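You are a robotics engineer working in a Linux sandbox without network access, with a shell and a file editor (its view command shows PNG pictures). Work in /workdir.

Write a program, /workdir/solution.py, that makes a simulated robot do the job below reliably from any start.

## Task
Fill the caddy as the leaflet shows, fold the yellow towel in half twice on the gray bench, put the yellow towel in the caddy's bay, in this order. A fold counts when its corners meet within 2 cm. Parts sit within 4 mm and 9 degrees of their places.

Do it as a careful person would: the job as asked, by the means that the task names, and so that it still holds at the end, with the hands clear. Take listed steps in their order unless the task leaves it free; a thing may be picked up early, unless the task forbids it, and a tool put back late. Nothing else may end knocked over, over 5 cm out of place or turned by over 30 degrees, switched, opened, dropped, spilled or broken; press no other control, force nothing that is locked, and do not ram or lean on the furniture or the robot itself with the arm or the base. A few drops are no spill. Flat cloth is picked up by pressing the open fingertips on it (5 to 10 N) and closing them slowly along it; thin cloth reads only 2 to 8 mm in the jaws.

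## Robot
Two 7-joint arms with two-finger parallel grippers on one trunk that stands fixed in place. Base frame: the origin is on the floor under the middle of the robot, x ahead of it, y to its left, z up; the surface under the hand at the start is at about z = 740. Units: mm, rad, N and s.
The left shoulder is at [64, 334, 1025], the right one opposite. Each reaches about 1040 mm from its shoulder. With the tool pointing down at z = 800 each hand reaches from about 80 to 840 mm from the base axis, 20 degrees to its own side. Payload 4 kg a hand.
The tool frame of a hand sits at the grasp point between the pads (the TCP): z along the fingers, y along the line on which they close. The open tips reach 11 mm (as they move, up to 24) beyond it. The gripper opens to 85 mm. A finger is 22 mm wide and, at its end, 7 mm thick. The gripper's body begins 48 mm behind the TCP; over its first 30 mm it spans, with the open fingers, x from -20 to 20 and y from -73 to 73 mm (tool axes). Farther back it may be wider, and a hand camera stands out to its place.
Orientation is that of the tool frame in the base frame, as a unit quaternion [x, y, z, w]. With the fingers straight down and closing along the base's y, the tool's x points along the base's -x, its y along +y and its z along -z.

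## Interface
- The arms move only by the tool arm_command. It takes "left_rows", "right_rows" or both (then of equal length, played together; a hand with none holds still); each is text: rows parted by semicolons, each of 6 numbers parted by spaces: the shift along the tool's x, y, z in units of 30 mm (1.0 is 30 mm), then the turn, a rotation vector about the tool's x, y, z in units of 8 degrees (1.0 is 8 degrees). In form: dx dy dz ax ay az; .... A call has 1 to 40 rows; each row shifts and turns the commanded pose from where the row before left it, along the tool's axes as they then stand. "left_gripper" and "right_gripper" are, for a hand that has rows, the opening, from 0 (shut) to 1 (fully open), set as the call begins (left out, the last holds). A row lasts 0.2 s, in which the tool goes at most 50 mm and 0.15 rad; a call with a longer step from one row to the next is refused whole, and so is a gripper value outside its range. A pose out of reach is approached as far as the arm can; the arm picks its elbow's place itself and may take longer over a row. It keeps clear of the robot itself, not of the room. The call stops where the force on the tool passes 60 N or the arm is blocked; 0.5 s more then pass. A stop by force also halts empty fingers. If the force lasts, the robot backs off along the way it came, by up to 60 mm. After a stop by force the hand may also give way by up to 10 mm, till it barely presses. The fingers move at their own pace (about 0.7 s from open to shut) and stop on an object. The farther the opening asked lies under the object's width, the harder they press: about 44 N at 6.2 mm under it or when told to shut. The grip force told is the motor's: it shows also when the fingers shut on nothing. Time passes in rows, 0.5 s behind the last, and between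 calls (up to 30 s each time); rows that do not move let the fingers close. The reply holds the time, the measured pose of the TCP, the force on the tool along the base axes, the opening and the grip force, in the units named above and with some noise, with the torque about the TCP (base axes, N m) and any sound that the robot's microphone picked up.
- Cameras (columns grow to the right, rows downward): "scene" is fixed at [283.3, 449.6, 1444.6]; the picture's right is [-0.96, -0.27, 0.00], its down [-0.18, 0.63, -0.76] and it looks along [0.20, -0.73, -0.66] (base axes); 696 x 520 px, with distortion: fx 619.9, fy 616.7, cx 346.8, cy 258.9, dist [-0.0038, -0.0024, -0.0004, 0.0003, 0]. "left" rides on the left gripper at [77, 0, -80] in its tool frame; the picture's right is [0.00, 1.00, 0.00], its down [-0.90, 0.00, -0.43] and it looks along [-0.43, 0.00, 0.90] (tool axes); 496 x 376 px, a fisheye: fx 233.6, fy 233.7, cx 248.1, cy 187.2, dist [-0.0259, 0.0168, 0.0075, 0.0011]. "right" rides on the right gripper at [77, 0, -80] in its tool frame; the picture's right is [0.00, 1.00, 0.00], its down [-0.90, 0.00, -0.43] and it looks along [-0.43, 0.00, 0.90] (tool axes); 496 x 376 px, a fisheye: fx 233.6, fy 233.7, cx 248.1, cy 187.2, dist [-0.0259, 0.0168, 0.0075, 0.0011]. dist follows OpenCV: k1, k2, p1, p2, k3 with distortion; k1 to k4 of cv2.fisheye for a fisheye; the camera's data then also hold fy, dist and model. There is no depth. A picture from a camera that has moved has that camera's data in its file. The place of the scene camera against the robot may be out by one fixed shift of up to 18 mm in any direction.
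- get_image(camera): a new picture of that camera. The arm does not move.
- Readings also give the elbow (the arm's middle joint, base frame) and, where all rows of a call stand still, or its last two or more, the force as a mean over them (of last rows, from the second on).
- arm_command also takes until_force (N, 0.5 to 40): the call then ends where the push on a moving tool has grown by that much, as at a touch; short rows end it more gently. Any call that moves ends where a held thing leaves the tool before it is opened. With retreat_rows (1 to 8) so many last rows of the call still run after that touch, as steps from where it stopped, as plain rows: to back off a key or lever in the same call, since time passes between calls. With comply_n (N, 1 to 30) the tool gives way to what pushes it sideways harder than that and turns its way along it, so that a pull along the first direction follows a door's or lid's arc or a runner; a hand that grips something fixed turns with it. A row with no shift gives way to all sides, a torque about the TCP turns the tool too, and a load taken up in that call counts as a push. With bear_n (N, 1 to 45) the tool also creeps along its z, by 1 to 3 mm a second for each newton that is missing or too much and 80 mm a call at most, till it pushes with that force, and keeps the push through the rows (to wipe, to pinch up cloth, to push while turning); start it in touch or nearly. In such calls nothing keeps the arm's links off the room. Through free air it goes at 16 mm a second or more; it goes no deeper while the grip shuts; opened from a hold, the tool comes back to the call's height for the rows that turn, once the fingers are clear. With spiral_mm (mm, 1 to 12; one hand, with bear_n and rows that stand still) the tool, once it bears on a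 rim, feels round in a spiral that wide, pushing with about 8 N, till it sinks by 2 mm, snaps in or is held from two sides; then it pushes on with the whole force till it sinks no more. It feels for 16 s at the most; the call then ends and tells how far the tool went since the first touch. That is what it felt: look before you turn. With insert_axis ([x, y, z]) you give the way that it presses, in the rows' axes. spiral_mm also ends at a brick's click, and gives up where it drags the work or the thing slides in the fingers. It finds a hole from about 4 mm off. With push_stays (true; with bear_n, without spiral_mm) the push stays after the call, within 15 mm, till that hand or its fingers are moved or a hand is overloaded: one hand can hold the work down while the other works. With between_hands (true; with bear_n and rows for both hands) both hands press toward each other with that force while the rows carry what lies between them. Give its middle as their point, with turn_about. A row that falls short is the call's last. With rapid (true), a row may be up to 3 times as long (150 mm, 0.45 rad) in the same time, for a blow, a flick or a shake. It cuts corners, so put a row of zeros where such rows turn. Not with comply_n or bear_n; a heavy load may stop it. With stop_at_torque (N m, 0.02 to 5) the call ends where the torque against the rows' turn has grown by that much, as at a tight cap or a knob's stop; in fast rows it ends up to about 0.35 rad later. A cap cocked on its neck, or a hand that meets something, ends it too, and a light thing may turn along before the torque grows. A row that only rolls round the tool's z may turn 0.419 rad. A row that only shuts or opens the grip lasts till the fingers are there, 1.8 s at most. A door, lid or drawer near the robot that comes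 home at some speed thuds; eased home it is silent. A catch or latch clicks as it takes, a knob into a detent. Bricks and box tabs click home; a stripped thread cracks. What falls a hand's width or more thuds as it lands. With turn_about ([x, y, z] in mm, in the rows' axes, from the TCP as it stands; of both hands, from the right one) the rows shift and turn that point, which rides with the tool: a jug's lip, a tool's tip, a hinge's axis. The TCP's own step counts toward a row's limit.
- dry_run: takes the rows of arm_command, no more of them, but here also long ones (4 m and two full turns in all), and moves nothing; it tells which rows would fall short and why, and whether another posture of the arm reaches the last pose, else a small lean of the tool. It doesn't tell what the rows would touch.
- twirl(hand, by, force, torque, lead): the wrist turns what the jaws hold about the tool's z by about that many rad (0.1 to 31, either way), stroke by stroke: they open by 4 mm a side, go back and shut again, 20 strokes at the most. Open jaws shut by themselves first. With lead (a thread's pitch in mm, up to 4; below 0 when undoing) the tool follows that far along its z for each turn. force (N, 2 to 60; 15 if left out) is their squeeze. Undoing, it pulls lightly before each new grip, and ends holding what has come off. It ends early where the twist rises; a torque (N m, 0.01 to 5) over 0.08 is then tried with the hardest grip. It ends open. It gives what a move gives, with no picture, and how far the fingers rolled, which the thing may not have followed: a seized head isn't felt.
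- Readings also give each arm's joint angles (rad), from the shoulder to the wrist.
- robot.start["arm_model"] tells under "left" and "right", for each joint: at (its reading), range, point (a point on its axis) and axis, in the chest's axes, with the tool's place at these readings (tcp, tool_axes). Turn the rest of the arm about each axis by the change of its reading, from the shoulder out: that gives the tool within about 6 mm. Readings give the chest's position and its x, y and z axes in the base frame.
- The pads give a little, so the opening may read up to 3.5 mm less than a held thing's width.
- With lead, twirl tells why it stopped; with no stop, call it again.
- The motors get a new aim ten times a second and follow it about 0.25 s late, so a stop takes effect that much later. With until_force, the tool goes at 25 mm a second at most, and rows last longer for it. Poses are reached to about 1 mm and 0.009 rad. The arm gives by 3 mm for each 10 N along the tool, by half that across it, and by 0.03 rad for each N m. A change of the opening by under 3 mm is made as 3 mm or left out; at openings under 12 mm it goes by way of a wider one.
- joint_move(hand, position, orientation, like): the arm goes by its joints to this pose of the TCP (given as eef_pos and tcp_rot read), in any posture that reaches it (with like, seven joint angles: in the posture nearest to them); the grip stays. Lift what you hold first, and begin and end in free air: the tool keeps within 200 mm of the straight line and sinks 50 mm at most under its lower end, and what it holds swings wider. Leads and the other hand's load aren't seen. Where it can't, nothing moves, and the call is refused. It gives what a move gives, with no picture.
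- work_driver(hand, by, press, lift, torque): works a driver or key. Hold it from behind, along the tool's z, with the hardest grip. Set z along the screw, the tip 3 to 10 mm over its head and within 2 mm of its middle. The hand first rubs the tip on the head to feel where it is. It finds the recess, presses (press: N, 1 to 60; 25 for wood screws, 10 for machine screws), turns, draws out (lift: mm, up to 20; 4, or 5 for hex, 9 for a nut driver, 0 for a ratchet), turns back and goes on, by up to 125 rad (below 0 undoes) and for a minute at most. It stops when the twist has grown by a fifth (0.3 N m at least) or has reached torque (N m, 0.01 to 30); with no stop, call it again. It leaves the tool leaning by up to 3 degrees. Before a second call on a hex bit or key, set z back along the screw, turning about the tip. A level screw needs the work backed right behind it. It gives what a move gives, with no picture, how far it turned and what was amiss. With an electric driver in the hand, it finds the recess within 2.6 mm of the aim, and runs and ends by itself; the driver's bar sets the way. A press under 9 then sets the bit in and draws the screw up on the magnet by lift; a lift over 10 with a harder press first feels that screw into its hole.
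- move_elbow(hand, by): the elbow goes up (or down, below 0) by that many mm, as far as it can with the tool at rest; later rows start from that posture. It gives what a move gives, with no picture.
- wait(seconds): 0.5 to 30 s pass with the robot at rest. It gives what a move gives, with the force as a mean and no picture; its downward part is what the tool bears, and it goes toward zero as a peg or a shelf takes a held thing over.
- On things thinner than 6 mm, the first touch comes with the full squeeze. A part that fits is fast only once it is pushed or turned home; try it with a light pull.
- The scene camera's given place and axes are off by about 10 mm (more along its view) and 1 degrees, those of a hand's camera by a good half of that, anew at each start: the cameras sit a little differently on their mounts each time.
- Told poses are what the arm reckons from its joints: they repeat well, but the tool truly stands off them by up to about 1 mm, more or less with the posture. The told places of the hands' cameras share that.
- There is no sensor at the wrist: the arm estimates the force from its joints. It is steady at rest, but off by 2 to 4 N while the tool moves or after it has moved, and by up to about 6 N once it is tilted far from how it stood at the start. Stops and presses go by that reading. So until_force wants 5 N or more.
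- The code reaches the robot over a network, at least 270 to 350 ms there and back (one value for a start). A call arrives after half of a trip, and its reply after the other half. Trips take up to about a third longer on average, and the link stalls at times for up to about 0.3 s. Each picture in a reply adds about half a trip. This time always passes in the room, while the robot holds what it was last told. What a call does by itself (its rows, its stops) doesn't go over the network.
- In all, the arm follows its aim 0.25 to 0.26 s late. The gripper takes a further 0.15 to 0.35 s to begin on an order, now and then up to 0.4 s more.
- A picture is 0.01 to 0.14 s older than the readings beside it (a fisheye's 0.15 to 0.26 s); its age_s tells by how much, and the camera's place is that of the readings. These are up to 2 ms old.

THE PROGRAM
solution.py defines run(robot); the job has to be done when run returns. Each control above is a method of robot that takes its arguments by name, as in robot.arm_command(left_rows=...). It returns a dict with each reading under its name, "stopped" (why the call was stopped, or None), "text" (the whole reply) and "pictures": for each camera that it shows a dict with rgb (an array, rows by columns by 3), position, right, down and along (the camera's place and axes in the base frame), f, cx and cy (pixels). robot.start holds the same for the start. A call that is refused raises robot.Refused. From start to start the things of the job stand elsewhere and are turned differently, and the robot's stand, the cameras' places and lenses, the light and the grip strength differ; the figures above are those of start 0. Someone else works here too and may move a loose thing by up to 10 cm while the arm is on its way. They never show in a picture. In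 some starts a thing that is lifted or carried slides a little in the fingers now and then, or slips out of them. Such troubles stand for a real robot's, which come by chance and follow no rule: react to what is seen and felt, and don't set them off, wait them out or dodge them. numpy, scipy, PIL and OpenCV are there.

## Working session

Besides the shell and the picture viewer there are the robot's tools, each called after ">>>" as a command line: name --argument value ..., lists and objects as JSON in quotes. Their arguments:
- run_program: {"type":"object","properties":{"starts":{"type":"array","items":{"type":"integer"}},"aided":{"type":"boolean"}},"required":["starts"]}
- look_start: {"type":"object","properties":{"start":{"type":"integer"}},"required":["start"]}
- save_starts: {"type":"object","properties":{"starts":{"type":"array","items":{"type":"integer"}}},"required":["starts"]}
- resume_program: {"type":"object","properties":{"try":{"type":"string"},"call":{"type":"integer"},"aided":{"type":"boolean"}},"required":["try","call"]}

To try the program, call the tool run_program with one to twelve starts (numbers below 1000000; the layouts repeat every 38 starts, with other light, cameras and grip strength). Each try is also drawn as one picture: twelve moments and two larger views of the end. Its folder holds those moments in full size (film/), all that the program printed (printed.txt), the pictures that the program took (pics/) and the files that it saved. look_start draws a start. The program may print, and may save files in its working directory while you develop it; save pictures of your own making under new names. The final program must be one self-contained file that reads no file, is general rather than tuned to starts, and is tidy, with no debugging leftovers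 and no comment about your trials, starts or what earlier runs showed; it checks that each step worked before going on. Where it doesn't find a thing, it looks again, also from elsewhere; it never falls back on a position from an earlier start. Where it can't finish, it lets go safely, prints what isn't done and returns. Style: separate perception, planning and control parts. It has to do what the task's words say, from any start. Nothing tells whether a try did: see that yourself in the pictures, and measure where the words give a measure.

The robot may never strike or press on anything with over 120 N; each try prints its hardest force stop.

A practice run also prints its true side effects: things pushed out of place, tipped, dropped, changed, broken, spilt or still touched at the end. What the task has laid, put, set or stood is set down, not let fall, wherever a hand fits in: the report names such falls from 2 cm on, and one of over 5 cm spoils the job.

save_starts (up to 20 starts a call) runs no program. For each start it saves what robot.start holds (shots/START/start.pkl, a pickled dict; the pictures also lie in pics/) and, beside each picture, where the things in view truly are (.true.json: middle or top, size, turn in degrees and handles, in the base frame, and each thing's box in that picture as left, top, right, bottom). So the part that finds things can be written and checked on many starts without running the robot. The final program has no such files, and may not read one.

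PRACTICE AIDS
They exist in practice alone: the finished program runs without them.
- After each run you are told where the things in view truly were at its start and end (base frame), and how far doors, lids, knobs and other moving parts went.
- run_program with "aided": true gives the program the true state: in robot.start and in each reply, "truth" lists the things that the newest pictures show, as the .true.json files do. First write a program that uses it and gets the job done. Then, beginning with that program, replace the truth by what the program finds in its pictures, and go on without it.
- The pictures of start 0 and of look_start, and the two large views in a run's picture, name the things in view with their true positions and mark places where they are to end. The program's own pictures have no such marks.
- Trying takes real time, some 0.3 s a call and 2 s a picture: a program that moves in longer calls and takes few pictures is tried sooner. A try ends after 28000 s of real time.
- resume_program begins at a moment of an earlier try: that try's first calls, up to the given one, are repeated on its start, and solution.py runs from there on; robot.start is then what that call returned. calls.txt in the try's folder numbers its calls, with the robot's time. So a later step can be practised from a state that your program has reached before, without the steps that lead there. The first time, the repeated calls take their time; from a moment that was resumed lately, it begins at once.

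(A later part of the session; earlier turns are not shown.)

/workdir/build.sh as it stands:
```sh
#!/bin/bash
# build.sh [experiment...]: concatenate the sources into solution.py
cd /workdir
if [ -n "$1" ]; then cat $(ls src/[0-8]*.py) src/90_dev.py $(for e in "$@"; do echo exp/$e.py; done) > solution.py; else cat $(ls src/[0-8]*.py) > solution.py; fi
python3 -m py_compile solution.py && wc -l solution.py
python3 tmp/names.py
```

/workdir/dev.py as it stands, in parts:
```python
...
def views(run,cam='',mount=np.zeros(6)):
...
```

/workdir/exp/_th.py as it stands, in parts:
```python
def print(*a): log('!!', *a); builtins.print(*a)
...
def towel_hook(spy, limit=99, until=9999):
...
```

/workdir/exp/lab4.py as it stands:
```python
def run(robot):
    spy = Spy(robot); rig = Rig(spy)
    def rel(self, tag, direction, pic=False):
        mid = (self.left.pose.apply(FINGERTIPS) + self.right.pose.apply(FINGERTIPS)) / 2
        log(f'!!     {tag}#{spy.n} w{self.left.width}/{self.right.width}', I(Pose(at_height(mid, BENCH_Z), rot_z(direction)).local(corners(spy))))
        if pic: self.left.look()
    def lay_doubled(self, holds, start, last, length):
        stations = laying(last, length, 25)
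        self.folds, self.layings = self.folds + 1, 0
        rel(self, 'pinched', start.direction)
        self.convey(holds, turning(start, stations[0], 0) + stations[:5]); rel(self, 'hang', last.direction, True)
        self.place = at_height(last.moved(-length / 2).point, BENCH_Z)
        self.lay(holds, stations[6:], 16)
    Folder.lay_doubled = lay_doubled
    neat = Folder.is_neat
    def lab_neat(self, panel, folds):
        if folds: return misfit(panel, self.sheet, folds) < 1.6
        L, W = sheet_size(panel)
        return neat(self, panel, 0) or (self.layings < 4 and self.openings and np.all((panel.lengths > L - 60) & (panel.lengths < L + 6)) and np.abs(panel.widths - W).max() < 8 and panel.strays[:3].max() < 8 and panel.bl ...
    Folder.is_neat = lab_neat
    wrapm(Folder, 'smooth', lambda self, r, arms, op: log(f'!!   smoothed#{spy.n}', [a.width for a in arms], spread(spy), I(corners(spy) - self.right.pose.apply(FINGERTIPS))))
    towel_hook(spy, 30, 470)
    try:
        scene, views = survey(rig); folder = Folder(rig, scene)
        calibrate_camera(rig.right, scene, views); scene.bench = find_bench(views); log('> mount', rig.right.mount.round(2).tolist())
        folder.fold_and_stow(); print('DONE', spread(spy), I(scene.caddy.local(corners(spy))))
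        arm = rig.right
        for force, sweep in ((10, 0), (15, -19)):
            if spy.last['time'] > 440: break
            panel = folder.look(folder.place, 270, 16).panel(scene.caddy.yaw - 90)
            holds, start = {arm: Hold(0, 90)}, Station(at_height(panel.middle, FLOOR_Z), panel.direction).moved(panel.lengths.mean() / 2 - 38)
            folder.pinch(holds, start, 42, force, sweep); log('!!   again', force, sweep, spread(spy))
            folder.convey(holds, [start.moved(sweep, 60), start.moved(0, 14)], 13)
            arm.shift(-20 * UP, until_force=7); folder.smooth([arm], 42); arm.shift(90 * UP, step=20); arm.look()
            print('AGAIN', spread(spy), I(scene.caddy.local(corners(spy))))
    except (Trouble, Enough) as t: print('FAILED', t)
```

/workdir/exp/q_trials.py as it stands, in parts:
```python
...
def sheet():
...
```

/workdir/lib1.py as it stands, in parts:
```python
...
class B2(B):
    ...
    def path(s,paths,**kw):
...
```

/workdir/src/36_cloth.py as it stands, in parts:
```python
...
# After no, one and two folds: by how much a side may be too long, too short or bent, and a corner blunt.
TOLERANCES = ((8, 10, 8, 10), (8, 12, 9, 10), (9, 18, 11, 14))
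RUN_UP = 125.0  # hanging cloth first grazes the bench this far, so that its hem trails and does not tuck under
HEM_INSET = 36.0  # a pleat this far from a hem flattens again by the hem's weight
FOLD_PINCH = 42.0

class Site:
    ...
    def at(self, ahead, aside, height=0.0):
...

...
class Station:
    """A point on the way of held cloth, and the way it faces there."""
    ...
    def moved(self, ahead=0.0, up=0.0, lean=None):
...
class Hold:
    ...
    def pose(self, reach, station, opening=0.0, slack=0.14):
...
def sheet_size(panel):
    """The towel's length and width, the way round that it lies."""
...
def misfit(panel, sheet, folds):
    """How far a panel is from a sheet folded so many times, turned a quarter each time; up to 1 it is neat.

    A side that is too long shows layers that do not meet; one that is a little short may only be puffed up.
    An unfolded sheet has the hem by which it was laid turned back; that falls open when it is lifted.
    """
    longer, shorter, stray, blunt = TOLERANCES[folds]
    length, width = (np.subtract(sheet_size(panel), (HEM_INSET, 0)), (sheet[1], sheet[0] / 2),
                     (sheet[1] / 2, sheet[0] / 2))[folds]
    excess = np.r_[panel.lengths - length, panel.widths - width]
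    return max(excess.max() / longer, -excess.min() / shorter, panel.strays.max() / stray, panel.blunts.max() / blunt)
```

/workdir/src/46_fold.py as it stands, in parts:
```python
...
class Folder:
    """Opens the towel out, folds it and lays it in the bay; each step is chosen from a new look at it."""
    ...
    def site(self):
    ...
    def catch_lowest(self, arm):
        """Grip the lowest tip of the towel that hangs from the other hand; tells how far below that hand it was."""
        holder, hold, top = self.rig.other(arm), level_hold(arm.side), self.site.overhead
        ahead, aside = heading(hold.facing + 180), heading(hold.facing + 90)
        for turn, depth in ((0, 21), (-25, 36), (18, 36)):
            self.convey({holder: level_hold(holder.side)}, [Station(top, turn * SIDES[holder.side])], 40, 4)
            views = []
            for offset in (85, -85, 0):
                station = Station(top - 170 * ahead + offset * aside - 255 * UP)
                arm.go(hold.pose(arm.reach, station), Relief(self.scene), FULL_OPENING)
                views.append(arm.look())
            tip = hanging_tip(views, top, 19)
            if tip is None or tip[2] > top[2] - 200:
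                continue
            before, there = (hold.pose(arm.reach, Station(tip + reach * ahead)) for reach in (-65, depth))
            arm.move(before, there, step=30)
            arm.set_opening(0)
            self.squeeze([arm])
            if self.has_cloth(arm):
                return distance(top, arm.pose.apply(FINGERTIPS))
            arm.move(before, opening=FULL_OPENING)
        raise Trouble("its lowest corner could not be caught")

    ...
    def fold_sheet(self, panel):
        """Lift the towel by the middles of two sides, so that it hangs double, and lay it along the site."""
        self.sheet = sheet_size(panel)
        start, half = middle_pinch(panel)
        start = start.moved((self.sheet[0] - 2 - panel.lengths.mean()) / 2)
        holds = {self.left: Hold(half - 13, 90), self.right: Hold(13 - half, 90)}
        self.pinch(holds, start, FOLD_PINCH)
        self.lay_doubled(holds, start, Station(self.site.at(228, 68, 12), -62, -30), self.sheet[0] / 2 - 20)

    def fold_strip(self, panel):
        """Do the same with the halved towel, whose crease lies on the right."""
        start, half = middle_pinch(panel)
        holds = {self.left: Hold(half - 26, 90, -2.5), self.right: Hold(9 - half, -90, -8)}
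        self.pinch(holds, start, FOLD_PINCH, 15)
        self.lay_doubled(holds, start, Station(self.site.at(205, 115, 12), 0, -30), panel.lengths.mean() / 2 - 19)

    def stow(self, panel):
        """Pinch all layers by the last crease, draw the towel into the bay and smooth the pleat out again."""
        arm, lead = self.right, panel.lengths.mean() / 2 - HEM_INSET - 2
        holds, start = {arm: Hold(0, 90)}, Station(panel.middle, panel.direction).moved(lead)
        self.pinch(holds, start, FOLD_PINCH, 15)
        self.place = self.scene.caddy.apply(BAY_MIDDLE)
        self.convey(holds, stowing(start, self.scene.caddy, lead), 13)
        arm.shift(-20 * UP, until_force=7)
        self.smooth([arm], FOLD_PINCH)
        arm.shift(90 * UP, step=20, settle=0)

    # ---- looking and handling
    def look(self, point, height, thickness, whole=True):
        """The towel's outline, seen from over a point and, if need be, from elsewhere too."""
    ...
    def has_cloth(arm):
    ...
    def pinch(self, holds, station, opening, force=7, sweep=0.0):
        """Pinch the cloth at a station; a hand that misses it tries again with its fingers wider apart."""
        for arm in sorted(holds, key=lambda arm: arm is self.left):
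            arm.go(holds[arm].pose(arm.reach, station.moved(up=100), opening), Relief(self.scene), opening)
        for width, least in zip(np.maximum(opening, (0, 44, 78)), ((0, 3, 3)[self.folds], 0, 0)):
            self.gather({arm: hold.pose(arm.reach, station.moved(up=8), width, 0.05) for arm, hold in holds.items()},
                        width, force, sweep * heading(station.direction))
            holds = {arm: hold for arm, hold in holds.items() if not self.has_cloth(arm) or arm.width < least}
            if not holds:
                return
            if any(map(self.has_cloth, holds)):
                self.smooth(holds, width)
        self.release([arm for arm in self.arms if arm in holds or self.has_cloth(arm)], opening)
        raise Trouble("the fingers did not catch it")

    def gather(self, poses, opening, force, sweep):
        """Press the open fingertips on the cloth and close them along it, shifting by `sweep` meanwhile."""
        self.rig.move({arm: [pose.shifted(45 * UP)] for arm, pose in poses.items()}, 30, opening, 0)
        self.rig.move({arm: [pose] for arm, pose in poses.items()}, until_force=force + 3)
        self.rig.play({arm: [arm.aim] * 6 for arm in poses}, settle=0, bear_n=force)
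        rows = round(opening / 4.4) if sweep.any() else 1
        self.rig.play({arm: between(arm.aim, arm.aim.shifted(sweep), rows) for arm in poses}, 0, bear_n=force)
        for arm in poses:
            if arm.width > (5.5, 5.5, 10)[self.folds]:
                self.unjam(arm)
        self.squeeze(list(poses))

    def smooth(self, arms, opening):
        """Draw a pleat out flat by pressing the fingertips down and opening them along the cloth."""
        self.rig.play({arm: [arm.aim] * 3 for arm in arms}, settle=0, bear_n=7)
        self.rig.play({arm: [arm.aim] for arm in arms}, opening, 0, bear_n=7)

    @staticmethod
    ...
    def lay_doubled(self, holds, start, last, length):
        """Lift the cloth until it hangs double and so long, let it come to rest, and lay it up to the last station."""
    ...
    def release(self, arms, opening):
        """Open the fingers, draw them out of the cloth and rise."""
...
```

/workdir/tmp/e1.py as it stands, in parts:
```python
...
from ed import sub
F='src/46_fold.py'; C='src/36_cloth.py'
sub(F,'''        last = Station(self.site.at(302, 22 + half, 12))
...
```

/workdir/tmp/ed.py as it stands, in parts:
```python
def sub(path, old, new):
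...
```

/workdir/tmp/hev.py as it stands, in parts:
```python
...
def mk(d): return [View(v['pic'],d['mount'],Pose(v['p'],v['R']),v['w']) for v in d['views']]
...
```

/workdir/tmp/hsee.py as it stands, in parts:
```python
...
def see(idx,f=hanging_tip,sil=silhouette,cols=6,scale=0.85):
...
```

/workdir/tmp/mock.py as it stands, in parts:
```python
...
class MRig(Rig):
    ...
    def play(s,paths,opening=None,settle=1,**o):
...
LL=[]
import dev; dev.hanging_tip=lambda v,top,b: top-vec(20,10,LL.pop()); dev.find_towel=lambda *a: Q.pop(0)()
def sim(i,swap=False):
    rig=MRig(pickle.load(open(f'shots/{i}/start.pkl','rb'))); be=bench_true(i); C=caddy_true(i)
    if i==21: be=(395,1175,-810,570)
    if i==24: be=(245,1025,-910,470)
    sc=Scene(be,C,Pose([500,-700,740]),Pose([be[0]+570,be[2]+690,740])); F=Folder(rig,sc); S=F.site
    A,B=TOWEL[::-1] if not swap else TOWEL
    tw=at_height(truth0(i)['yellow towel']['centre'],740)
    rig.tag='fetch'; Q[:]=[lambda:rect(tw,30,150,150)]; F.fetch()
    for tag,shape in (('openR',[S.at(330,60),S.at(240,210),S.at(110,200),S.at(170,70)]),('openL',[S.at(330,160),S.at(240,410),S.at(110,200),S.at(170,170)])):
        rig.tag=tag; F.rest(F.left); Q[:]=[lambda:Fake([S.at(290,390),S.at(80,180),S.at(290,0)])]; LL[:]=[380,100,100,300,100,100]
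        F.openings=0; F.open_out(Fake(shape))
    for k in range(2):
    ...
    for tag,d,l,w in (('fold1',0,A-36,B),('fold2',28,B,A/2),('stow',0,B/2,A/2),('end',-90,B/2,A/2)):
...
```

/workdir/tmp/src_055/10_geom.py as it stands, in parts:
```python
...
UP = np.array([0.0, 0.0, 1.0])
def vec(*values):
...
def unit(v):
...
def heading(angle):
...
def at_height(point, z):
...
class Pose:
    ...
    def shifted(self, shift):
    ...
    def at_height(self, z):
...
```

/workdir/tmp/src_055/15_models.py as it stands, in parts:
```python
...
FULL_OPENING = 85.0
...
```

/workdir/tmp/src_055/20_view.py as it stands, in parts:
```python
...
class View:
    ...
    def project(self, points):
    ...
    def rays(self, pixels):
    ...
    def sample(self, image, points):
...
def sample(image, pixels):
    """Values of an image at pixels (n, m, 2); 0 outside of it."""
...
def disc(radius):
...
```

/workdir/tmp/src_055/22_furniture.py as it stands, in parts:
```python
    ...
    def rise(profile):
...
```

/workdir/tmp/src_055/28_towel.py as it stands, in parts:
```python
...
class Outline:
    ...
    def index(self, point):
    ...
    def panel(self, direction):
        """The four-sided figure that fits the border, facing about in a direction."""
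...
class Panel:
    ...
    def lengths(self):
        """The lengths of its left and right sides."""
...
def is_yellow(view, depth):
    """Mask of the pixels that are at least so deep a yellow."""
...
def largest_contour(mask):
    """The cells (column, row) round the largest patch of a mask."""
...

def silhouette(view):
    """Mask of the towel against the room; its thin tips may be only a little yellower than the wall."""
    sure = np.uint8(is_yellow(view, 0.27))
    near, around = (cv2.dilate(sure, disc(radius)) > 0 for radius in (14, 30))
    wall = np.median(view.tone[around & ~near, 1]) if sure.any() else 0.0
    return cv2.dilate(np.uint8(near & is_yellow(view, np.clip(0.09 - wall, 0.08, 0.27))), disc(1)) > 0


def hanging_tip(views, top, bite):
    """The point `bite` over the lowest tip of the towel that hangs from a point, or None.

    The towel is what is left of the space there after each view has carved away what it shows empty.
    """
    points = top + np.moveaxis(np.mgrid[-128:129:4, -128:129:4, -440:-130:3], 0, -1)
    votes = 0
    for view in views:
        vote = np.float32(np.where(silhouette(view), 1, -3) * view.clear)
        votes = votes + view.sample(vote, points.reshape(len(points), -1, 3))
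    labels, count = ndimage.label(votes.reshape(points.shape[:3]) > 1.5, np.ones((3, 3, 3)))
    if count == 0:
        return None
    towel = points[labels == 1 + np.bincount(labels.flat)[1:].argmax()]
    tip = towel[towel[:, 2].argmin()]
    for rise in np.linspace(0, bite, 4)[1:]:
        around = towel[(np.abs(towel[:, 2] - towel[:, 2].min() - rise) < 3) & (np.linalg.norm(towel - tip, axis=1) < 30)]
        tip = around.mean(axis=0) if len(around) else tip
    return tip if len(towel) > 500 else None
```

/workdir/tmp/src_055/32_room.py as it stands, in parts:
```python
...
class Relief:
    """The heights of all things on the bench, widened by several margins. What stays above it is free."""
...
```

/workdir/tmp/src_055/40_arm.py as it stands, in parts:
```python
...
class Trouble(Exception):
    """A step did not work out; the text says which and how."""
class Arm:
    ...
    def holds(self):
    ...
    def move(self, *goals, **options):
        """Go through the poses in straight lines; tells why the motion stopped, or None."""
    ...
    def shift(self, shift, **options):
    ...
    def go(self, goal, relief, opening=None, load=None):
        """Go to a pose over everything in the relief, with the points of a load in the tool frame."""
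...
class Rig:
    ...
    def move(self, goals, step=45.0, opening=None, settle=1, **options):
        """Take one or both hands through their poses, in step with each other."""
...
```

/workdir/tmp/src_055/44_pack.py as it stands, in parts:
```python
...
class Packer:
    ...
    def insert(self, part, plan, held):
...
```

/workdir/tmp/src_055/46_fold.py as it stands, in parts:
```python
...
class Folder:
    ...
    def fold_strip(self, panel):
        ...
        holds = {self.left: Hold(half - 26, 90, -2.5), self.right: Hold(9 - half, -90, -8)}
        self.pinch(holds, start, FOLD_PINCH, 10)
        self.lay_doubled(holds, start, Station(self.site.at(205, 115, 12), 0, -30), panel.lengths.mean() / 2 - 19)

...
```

View /workdir/tmp/m.png

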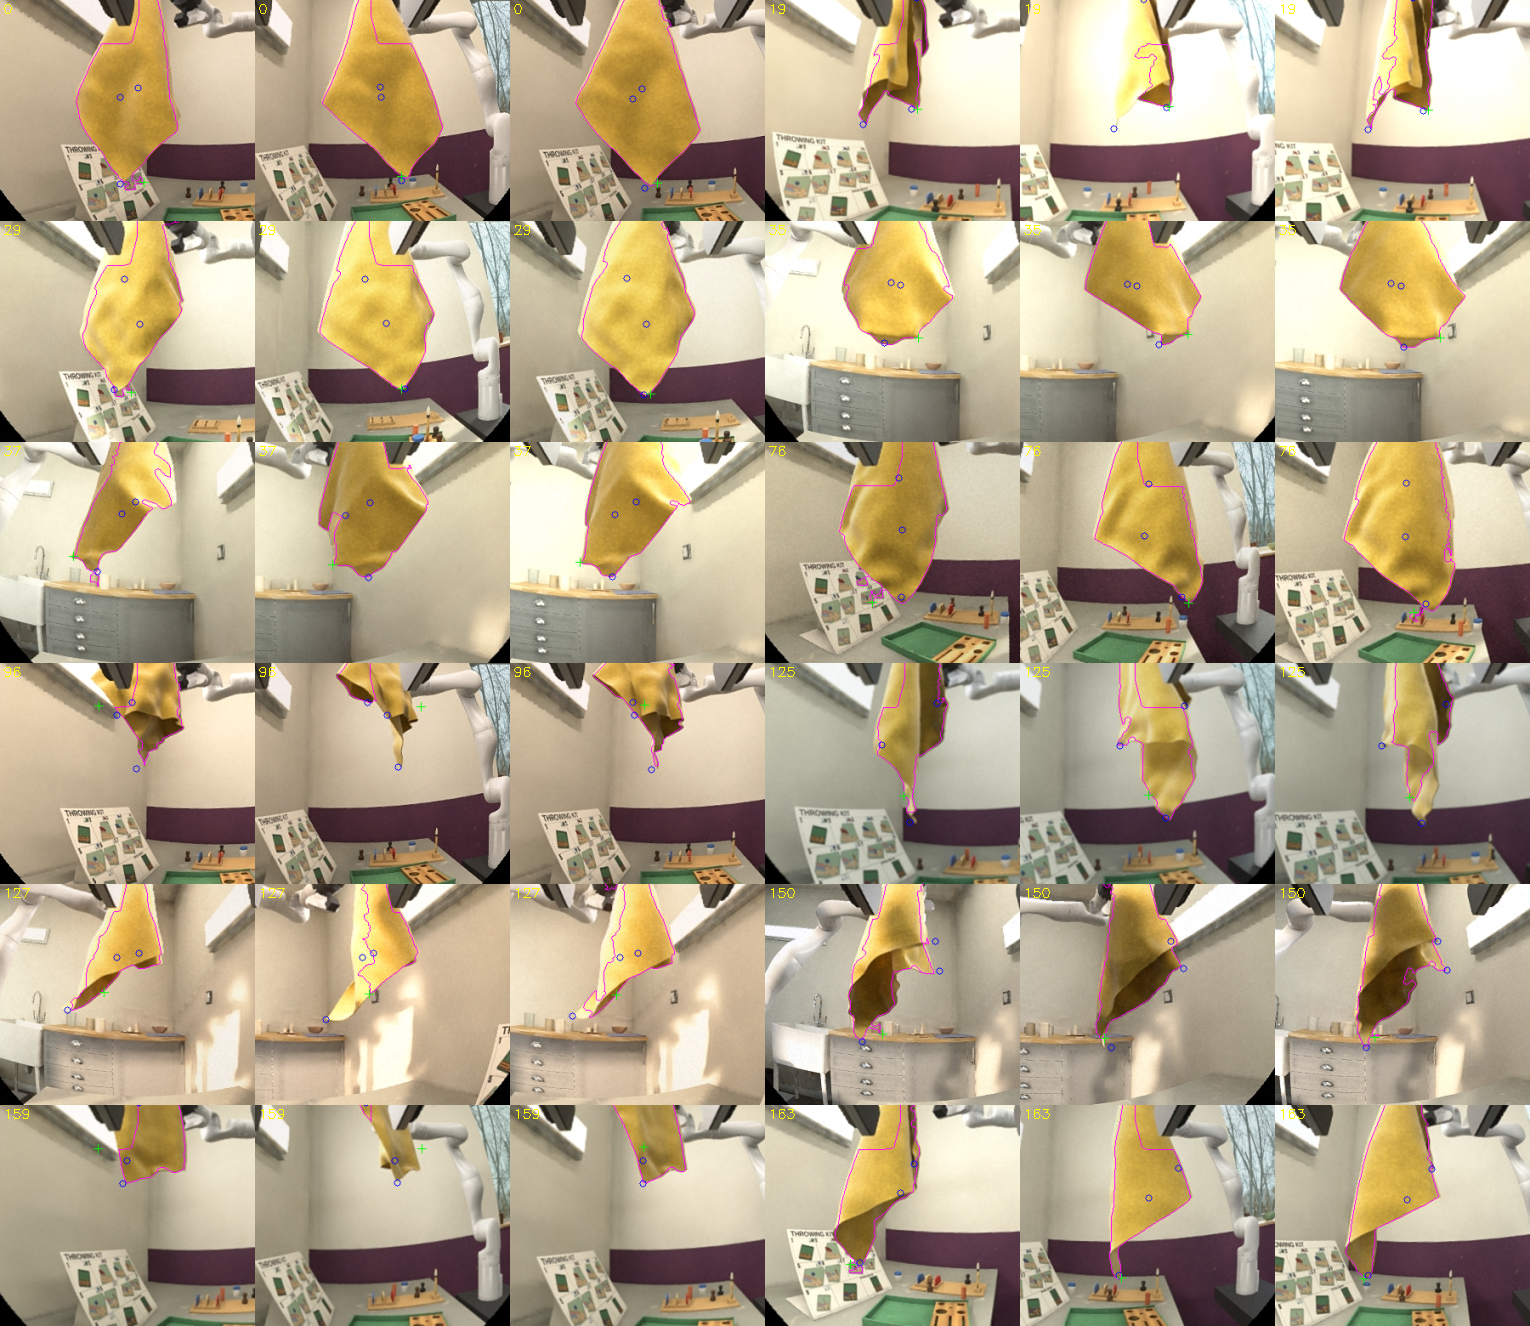

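```bash
cd /workdir/tmp; cat > h5.py <<'EOF'
from hev import *
from hsee import see
PAR=dict(K=80,sig=6,dil=1,deep=0.22,h=0.06,hp=0.03,near=16,pale=0.09)
def sil(view):
    red, blue, _ = cv2.split(view.tone)
    lemon = -blue - 2 * red
    sure = np.uint8(is_yellow(view, PAR['deep']) & (lemon > PAR['h']))
    near, around = (cv2.dilate(sure, disc(radius)) > 0 for radius in (PAR['near'], 30))
    wall = np.median(blue[around & ~near]) if sure.any() else 0.0
    pale = near & is_yellow(view, np.clip(PAR['pale'] - wall, 0.05, 0.22)) & (lemon > -PAR['hp'])
    mask = np.zeros_like(sure)
    cv2.fillPoly(mask, [largest_contour(cv2.dilate(np.uint8(pale), disc(PAR['dil'])))], 1)
    return np.float32(mask)
def tipf(views, top, bite):
    points = top + np.moveaxis(np.mgrid[-128:129:4, -128:129:4, -420:-130:3], 0, -1).reshape(65, -1, 3)
    votes = sharp = 0
    for view in views:
        mask, pixels = sil(view), view.project(points)
        votes = votes + sample((4 * mask - 3) * view.clear, pixels)
        sharp = sharp + sample(np.maximum(1 - 2 * cv2.GaussianBlur(mask, (0, 0), PAR['sig']), 0), pixels)
    towel = points[votes > 1.5]
    if len(towel) < 300: return None
    tip = towel[(PAR['K'] * sharp[votes > 1.5] / len(views) - towel[:, 2]).argmax()]
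    return tip + bite * unit(towel[np.linalg.norm(towel - tip, axis=1) < 26].mean(axis=0) + 2 * UP - tip)
VS={}
def ev2(f,quiet=True,lo=-338,hi=-265):
    E=[];B=[]
    for i,d in enumerate(D):
        C=d['C']
        if not lo<C[:,2].min()-d['top'][2]<hi: continue
        if i not in VS: VS[i]=mk(d)
        vs=VS[i]
        t=f(vs,d['top'],0); low=C[C[:,2]<C[:,2].min()+25]
        ah=unit(at_height(vs[2].tool.R[:,2],0)); F=np.array([ah,np.cross(UP,ah),UP])
        e=np.full(3,999.) if t is None else F@(t-low[np.linalg.norm(low-t,axis=1).argmin()]); E.append(e)
        if (np.abs(e)>(16,22,13)).any(): B.append((i,*e.round().astype(int).tolist()))
    E=np.array(E); print(PAR,len(E),'bad',(np.abs(E)>(16,22,13)).any(1).sum(),'vbad',(np.abs(E)>(28,35,22)).any(1).sum(),'med',np.median(E,0),'mad',np.median(np.abs(E),0),flush=True)
    if not quiet: print(B)
    return B
if __name__=='__main__':
    ev2(lambda v,t,b: hanging_tip(v,t,0.01),False)
    for K in (0,40,150,80):
        PAR.update(K=K); B=ev2(tipf,K!=80)
    see([b[0] for b in B][:12],lambda v,t,b:tipf(v,t,0),sil)
EOF
time python3 h5.py
```

```text
{'K': 80, 'sig': 6, 'dil': 1, 'deep': 0.22, 'h': 0.06, 'hp': 0.03, 'near': 16, 'pale': 0.09} 88 bad 18 vbad 8 med [-2.4 -0.9  4.1] mad [6.8 4.3 4.6]
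[(11, 43, 16, -7), (19, -12, -6, 17), (21, -87, -65, 30), (28, 22, -1, -4), (39, -34, -9, -7), (47, -19, -20, 19), (55, 17, 2, 0), (68, -21, 10, 5), (111, 6, 7, -22), (124, -26, 16, 0), (142, 24, 12, -21), (144, 33, -2, -1), (152, -78, -47, -12), (153, -59, -39, -11), (154, -46, 62, -19), (155, -18, 3, 3), (165, -18, 3, -4), (166, -23, 10, -6)]
{'K': 0, 'sig': 6, 'dil': 1, 'deep': 0.22, 'h': 0.06, 'hp': 0.03, 'near': 16, 'pale': 0.09} 88 bad 24 vbad 12 med [-4.9 -1.2  1.2] mad [8.2 3.7 2.8]
{'K': 40, 'sig': 6, 'dil': 1, 'deep': 0.22, 'h': 0.06, 'hp': 0.03, 'near': 16, 'pale': 0.09} 88 bad 18 vbad 6 med [-0.7 -1.2  1.2] mad [6.8 2.9 2.8]
{'K': 150, 'sig': 6, 'dil': 1, 'deep': 0.22, 'h': 0.06, 'hp': 0.03, 'near': 16, 'pale': 0.09} 88 bad 15 vbad 3 med [ 0.6 -1.2  1.5] mad [6.6 2.9 2.6]
{'K': 80, 'sig': 6, 'dil': 1, 'deep': 0.22, 'h': 0.06, 'hp': 0.03, 'near': 16, 'pale': 0.09} 88 bad 18 vbad 6 med [-0.7 -1.2  1.2] mad [6.8 3.  2.8]
[(3, -3, -25, 3), (19, -22, -3, 14), (21, 27, -2, 9), (27, -23, 3, -4), (35, 18, -10, 1), (39, -31, -14, -10), (42, -18, -2, -3), (45, 19, -6, 1), (46, 17, -5, 9), (47, -24, -16, 16), (52, 20, 0, 6), (111, 16, -1, -23), (127, -25, -15, 4), (142, 33, 5, -24), (148, 20, 3, -1), (152, -94, -53, -15), (153, -55, -37, -14), (155, -30, 14, 5)]
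real	0m58.897s
user	0m56.482s
sys	0m5.210s
```

View /workdir/tmp/m.png

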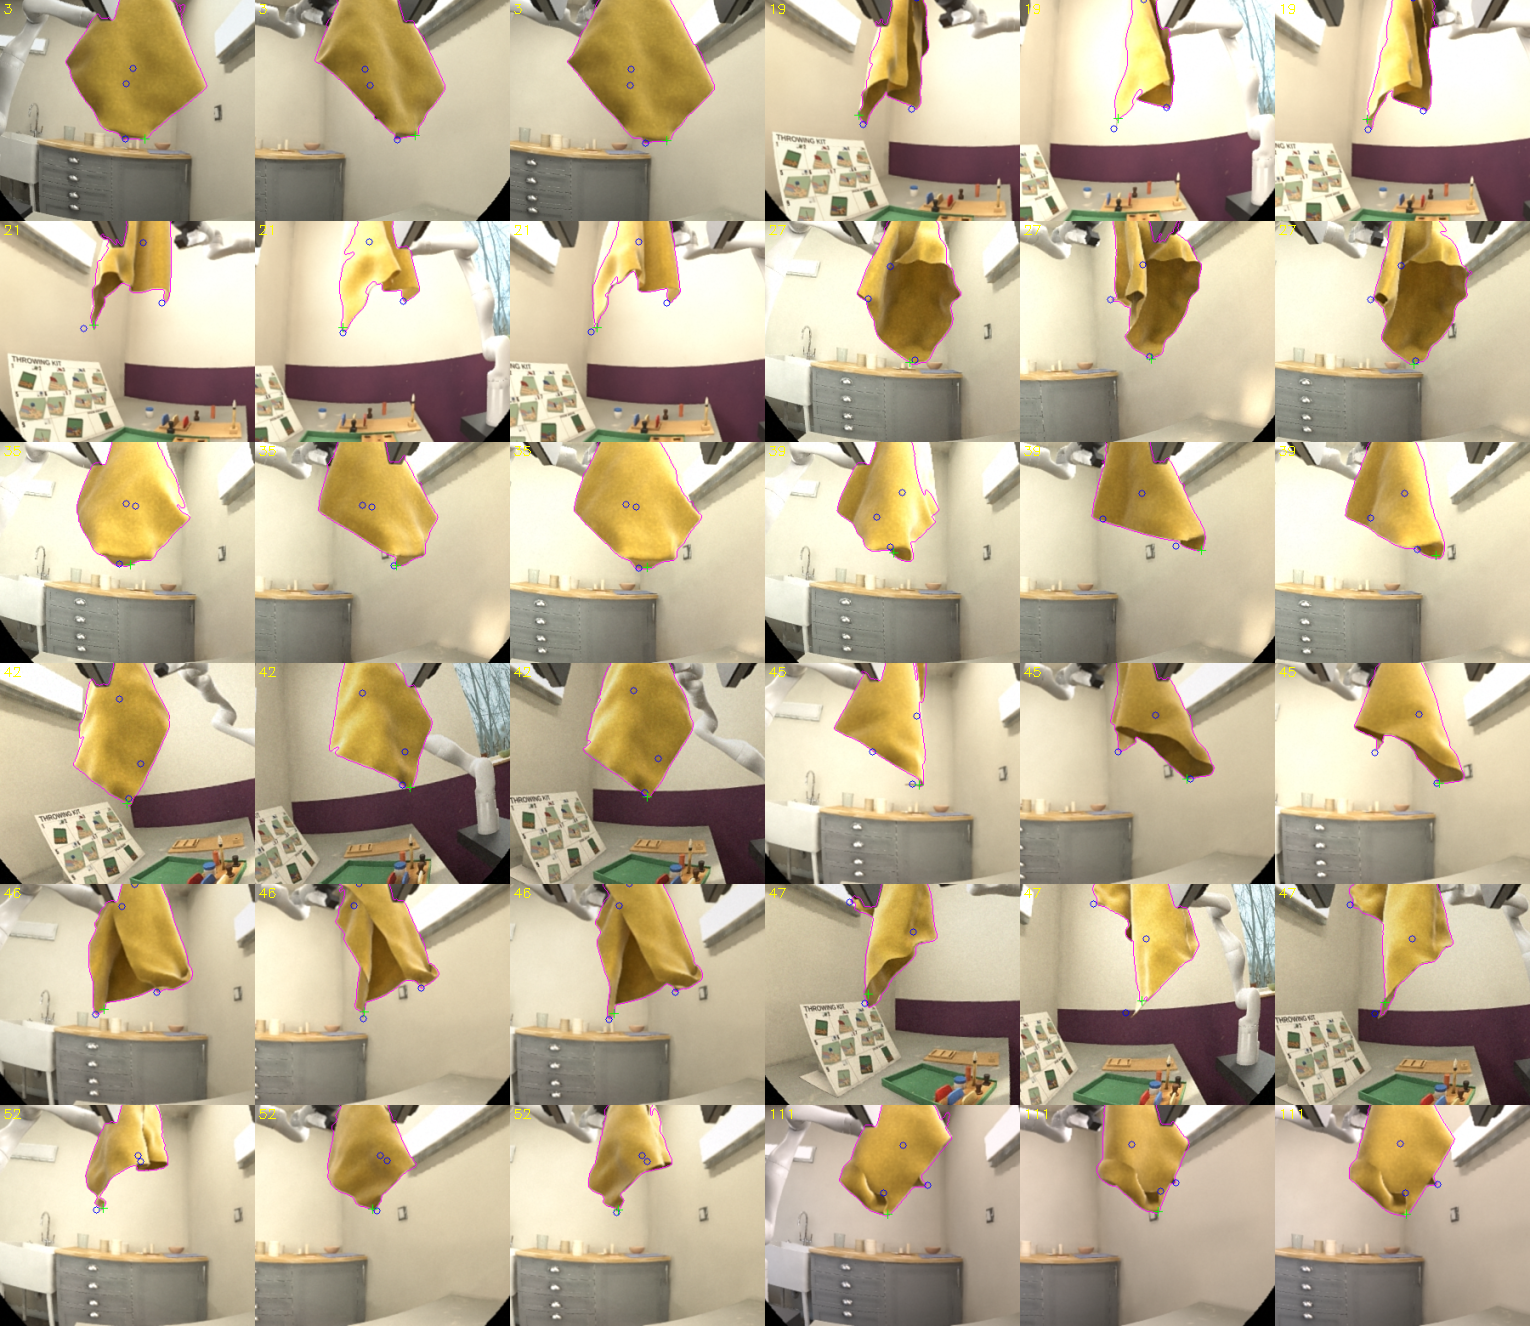

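```bash
cd /workdir; cat > tmp/e2.py <<'EOF'
import sys; sys.path.insert(0,'/workdir/tmp')
from ed import sub
F='src/46_fold.py'; C='src/36_cloth.py'; T='/workdir/src/28_towel.py'
s=open(T).read(); s=s[:s.index('def silhouette')]+'''def silhouette(view):
    """Mask of the towel against the room, whose wood is redder; a thin tip may be little yellower than the wall."""
    red, blue, _ = cv2.split(view.tone)
    lemon = -blue - 2 * red
    sure = np.uint8(is_yellow(view, 0.22) & (lemon > 0.06))
    near, around = (cv2.dilate(sure, disc(radius)) > 0 for radius in (16, 30))
    wall = np.median(blue[around & ~near]) if sure.any() else 0.0
    pale = near & is_yellow(view, np.clip(0.09 - wall, 0.05, 0.22)) & (lemon > -0.03)
    return cv2.fillPoly(np.zeros_like(red), [largest_contour(cv2.dilate(np.uint8(pale), disc(1)))], 1)


def hanging_length(view, top):
    """About how far the towel hangs down from a point."""
    x, y, z = view.rays(np.argwhere(silhouette(view))[:, ::-1]).T
    offset = top - view.camera.p
    return np.clip(offset[2] - (z / np.hypot(x, y)).min() * np.hypot(*offset[:2]), 200, 400)


def hanging_tip(views, top, bite):
    """The point `bite` into the lowest tip of the towel that hangs from a point, or None.

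    The towel is what is left of the space there after each view has carved away what it shows empty;
    a true tip, unlike an edge of that leftover, looks pointed in every view.
    """
    points = top + np.moveaxis(np.mgrid[-128:129:4, -128:129:4, -420:-130:3], 0, -1).reshape(65, -1, 3)
    votes = pointed = 0
    for view in views:
        mask, pixels = silhouette(view), view.project(points)
        votes = votes + sample((4 * mask - 3) * view.clear, pixels)
        pointed = pointed + sample(np.maximum(1 - 2 * cv2.GaussianBlur(mask, (0, 0), 6), 0), pixels) / len(views)
    towel = points[votes > 1.5]
    if len(towel) < 300:
        return None
    tip = towel[(150 * pointed[votes > 1.5] - towel[:, 2]).argmax()]
    around = towel[np.linalg.norm(towel - tip, axis=1) < 26]
    return tip + bite * unit(around.mean(axis=0) + 4 * UP - tip)


'''
open(T,'w').write(s)
sub(F,'''            views = []
            for offset in (85, -85, 0):
                station = Station(top - 170 * ahead + offset * aside - 255 * UP)
                arm.go(hold.pose(arm.reach, station), Relief(self.scene), FULL_OPENING)
                views.append(arm.look())
            tip = hanging_tip(views, top, 19)
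            if tip is None or tip[2] > top[2] - 200:
                continue
            before, there = (hold.pose(arm.reach, Station(tip + reach * ahead)) for reach in (-65, depth))
            arm.move(before, there, step=30)
''','''            views, stand = [], top - 170 * ahead
            for offset in (0, 85, -85):
                length = hanging_length(views[0], top) if views else 340
                station = Station(stand + offset * aside + (48 - length) * UP)
                arm.go(hold.pose(arm.reach, station), Relief(self.scene), FULL_OPENING)
                views.append(arm.look())
            tip = hanging_tip(views, top, 19)
            if tip is None or tip[2] > top[2] - 190:
                continue
            way = tip + (stand - tip) @ ahead * ahead, tip - 65 * ahead, tip + depth * ahead
            level, before, there = (hold.pose(arm.reach, Station(point)) for point in way)
            arm.move(level, before, there, step=30)
''')
sub(F,'''        self.lay_doubled(holds, start, Station(self.site.at(228, 68, 12), -62, -30), self.sheet[0] / 2 - 20)''','''        self.lay_doubled(holds, start, Station(self.site.at(228, 68, 8), -62, -30), self.sheet[0] / 2 - 20)''')
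sub(F,'''        self.pinch(holds, start, FOLD_PINCH, 15)
        self.lay_doubled(holds, start, Station(self.site.at(205, 115, 12), 0, -30), panel.lengths.mean() / 2 - 19)
''','''        opening = FOLD_PINCH
        self.pinch(holds, start, opening, 10)
        if self.left.width < FOUR_LAYERS:
            self.smooth(self.arms, opening)
            opening = WIDE_PINCH
            self.pinch(holds, start, opening, 10)
        self.lay_doubled(holds, start, Station(self.site.at(205, 115, 8), 0, -30), (self.sheet[1] - opening) / 2)
''')
sub(F,'''        self.pinch(holds, start, FOLD_PINCH, 15)
        self.place''','''        self.pinch(holds, start, FOLD_PINCH, 10)
        self.place''')
sub(F,'''        arm.shift(-20 * UP, until_force=7)
        self.smooth([arm], FOLD_PINCH)
        arm.shift(90 * UP, step=20, settle=0)
''','''        self.smooth([arm], FOLD_PINCH)
''')
s=open('/workdir/'+F).read(); a=s.index('        for arm in sorted(holds, key=lambda arm: arm is self.left):'); b=s.index('    def gather(')
s=s[:a]+'''        for arm in sorted(holds, key=lambda arm: arm is self.left):
            arm.go(holds[arm].pose(arm.reach, station.moved(up=75), opening), Relief(self.scene), opening)
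        empty = list(holds)
        for width in np.maximum(opening, (0, 44, WIDE_PINCH)):
            self.gather({arm: holds[arm].pose(arm.reach, station.moved(up=8), width, 0.05) for arm in empty},
                        width, force, sweep * heading(station.direction))
            empty = [arm for arm in empty if not self.has_cloth(arm)]
            if not empty:
                self.rig.move({arm: [arm.aim.shifted(14 * UP)] for arm in holds}, settle=0)
                return
        self.release([arm for arm in self.arms if arm in holds or self.has_cloth(arm)], opening)
        raise Trouble("the fingers did not catch it")

'''+s[b:]
open('/workdir/'+F,'w').write(s)
sub(F,'''        """Draw a pleat out flat by pressing the fingertips down and opening them along the cloth."""
        self.rig.play({arm: [arm.aim] * 3 for arm in arms}, settle=0, bear_n=7)
        self.rig.play({arm: [arm.aim] for arm in arms}, opening, 0, bear_n=7)
''','''        """Draw a pleat out flat by pressing the fingertips down and opening them along the cloth, then rise."""
        self.rig.move({arm: [arm.aim.shifted(-20 * UP)] for arm in arms}, until_force=7)
        self.rig.play({arm: [arm.aim] * 3 for arm in arms}, settle=0, bear_n=7)
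        self.rig.play({arm: [arm.aim] for arm in arms}, opening, 0, bear_n=7)
        self.rig.move({arm: [arm.aim.shifted(80 * UP)] for arm in arms}, 20, settle=0)
''')
sub(C,'FOLD_PINCH = 42.0','''FOLD_PINCH, WIDE_PINCH = 42.0, 80.0
FOUR_LAYERS = 3.0  # the least that they read in the jaws''')
sub(C,'''    length, width = (np.subtract(sheet_size(panel), (HEM_INSET, 0)), (sheet[1], sheet[0] / 2),
                     (sheet[1] / 2, sheet[0] / 2))[folds]
''','''    length, width = (sheet_size(panel), (sheet[1], sheet[0] / 2), (sheet[1] / 2, sheet[0] / 2))[folds]
    if folds == 0:
        length = np.clip(panel.lengths, length - 1.4 * HEM_INSET, length - HEM_INSET)
''')
sub(C,'((8, 10, 8, 10), (8, 12, 9, 10), (9, 18, 11, 14))','((8, 10, 9, 10), (5.5, 10, 7.5, 10), (9, 18, 11, 14))')
EOF
python3 tmp/e2.py
python3 - <<'EOF'
import sys; sys.path.insert(0,'/workdir/tmp')
from ed import sub
s=open('/workdir/exp/lab4.py').read()
a=s.index('    def lab_neat'); b=s.index('    Folder.is_neat = lab_neat')
s=s[:a]+"    def lab_neat(self, panel, folds): return misfit(panel, self.sheet, folds) < 1.8 if folds else neat(self, panel, 0)\n"+s[b:]
s=s.replace("arm.shift(-20 * UP, until_force=7); folder.smooth([arm], 42); arm.shift(90 * UP, step=20); arm.look()","folder.smooth([arm], 42); arm.look()")
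s=s.replace("def run(robot):\n","def run(robot):\n    global FOUR_LAYERS\n    if START % 38 == 13: FOUR_LAYERS = 99\n")
s=s.replace("((10, 0), (15, -19))","((10, -19),)").replace("towel_hook(spy, 30, 470)","towel_hook(spy, 30, 440)")
open('/workdir/exp/lab4.py','w').write(s)
sub('tmp/mock.py',"import dev; dev.hanging_tip=lambda v,top,b: top-vec(20,10,LL.pop());","import dev; dev.hanging_length=lambda v,t: np.clip(LL[-1]+19,200,400); dev.hanging_tip=lambda v,top,b: top-vec(20,10,LL.pop());")
sub('tmp/mock.py',"LL[:]=[380,100,100,300,100,100]","LL[:]=[380,100,100,200,100,100]")
EOF
cd tmp; cat > h6.py <<'EOF'
from h5 import *
ev2(hanging_tip,False,-420,-338); ev2(hanging_tip,False,-265,-190)
e=[hanging_length(mk(d)[2],d['top'])+d['C'][:,2].min()-d['top'][2] for d in D if d['C'][:,2].min()-d['top'][2]<-200]; print(np.percentile(e,[0,2,10,50,90,98,100]))
EOF
python3 h6.py; cd ..; ./build.sh && timeout 500 python3 tmp/mock.py 21,10,13,4
```

```text
{'K': 80, 'sig': 6, 'dil': 1, 'deep': 0.22, 'h': 0.06, 'hp': 0.03, 'near': 16, 'pale': 0.09} 55 bad 18 vbad 9 med [ 3.7 -1.9  1.9] mad [8.8 3.9 4.5]
[(4, -4, -4, 15), (6, -23, -6, 11), (18, 32, -5, -7), (31, 56, -13, -7), (36, 22, -2, 10), (38, 18, -2, 10), (58, 44, -19, -17), (67, 6, 11, 20), (86, -6, -8, 17), (125, 19, 6, 16), (146, -21, -3, 9), (149, 95, 24, 0), (150, 32, 32, 5), (151, 42, 7, 7), (160, 29, -25, 8), (161, 130, -20, 6), (162, 76, 7, 7), (169, 18, 2, 2)]
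{'K': 80, 'sig': 6, 'dil': 1, 'deep': 0.22, 'h': 0.06, 'hp': 0.03, 'near': 16, 'pale': 0.09} 24 bad 18 vbad 17 med [-36.3  -1.4   0.5] mad [40.6 19.1 12.1]
[(51, -58, 33, -43), (72, -84, -21, 8), (74, -74, -7, 9), (89, -168, -15, 33), (90, -34, 43, 7), (91, -162, -18, -23), (92, -39, 25, -9), (93, -42, -66, -12), (94, -29, -21, -19), (97, -113, 28, 21), (118, -69, -3, -15), (119, -19, 7, -8), (121, -103, 38, -25), (136, -34, -27, -16), (137, -31, -21, 12), (158, -56, 20, -18), (167, 999, 999, 999), (168, -59, -8, -32)]
[-31.8 -17.1  -5.9   1.3  14.2  20.2  27.8]
2782 solution.py
21 [395.  68.] fetch 0.15/185/0 openR 0.07/83/4 openL 0.07/83/4 relayN 0.14/145/0 relayR 0.03/75/13 fold1 0.15/58/0 fold2 0.14/44/9 stow 0.09/106/3 end 0.84/533/0 
10 [395. -28.] fetch 0.14/193/0 openR 0.14/94/2 openL 0.14/94/2 relayN 0.14/145/0 relayR 0.00/22/3 fold1 0.15/88/0 fold2 0.14/41/8 stow 0.26/100/0 end 0.88/544/0 
13 [280.  25.] fetch 0.14/164/0 openR 0.14/90/2 openL 0.14/90/2 relayN 0.15/145/0 relayR 0.15/72/0 fold1 0.14/104/0 fold2 0.19/41/8 stow 0.28/90/0 end 0.82/539/0 
4 [280. -13.] fetch 0.16/194/0 openR 0.14/107/2 openL 0.14/107/2 relayN 0.17/145/0 relayR 0.14/71/0 fold1 0.18/113/0 fold2 0.33/41/8 stow 0.38/90/0 end 0.66/540/0 
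```

```bash
cd /workdir; python3 - <<'EOF'
import sys; sys.path.insert(0,'/workdir/tmp')
from ed import sub
sub('src/46_fold.py',"if views else 340","if views else 350")
sub('src/46_fold.py',"(48 - length) * UP","(42 - length) * UP")
EOF
./build.sh _th lab4
```

```text
2901 solution.py
TWICE run
```

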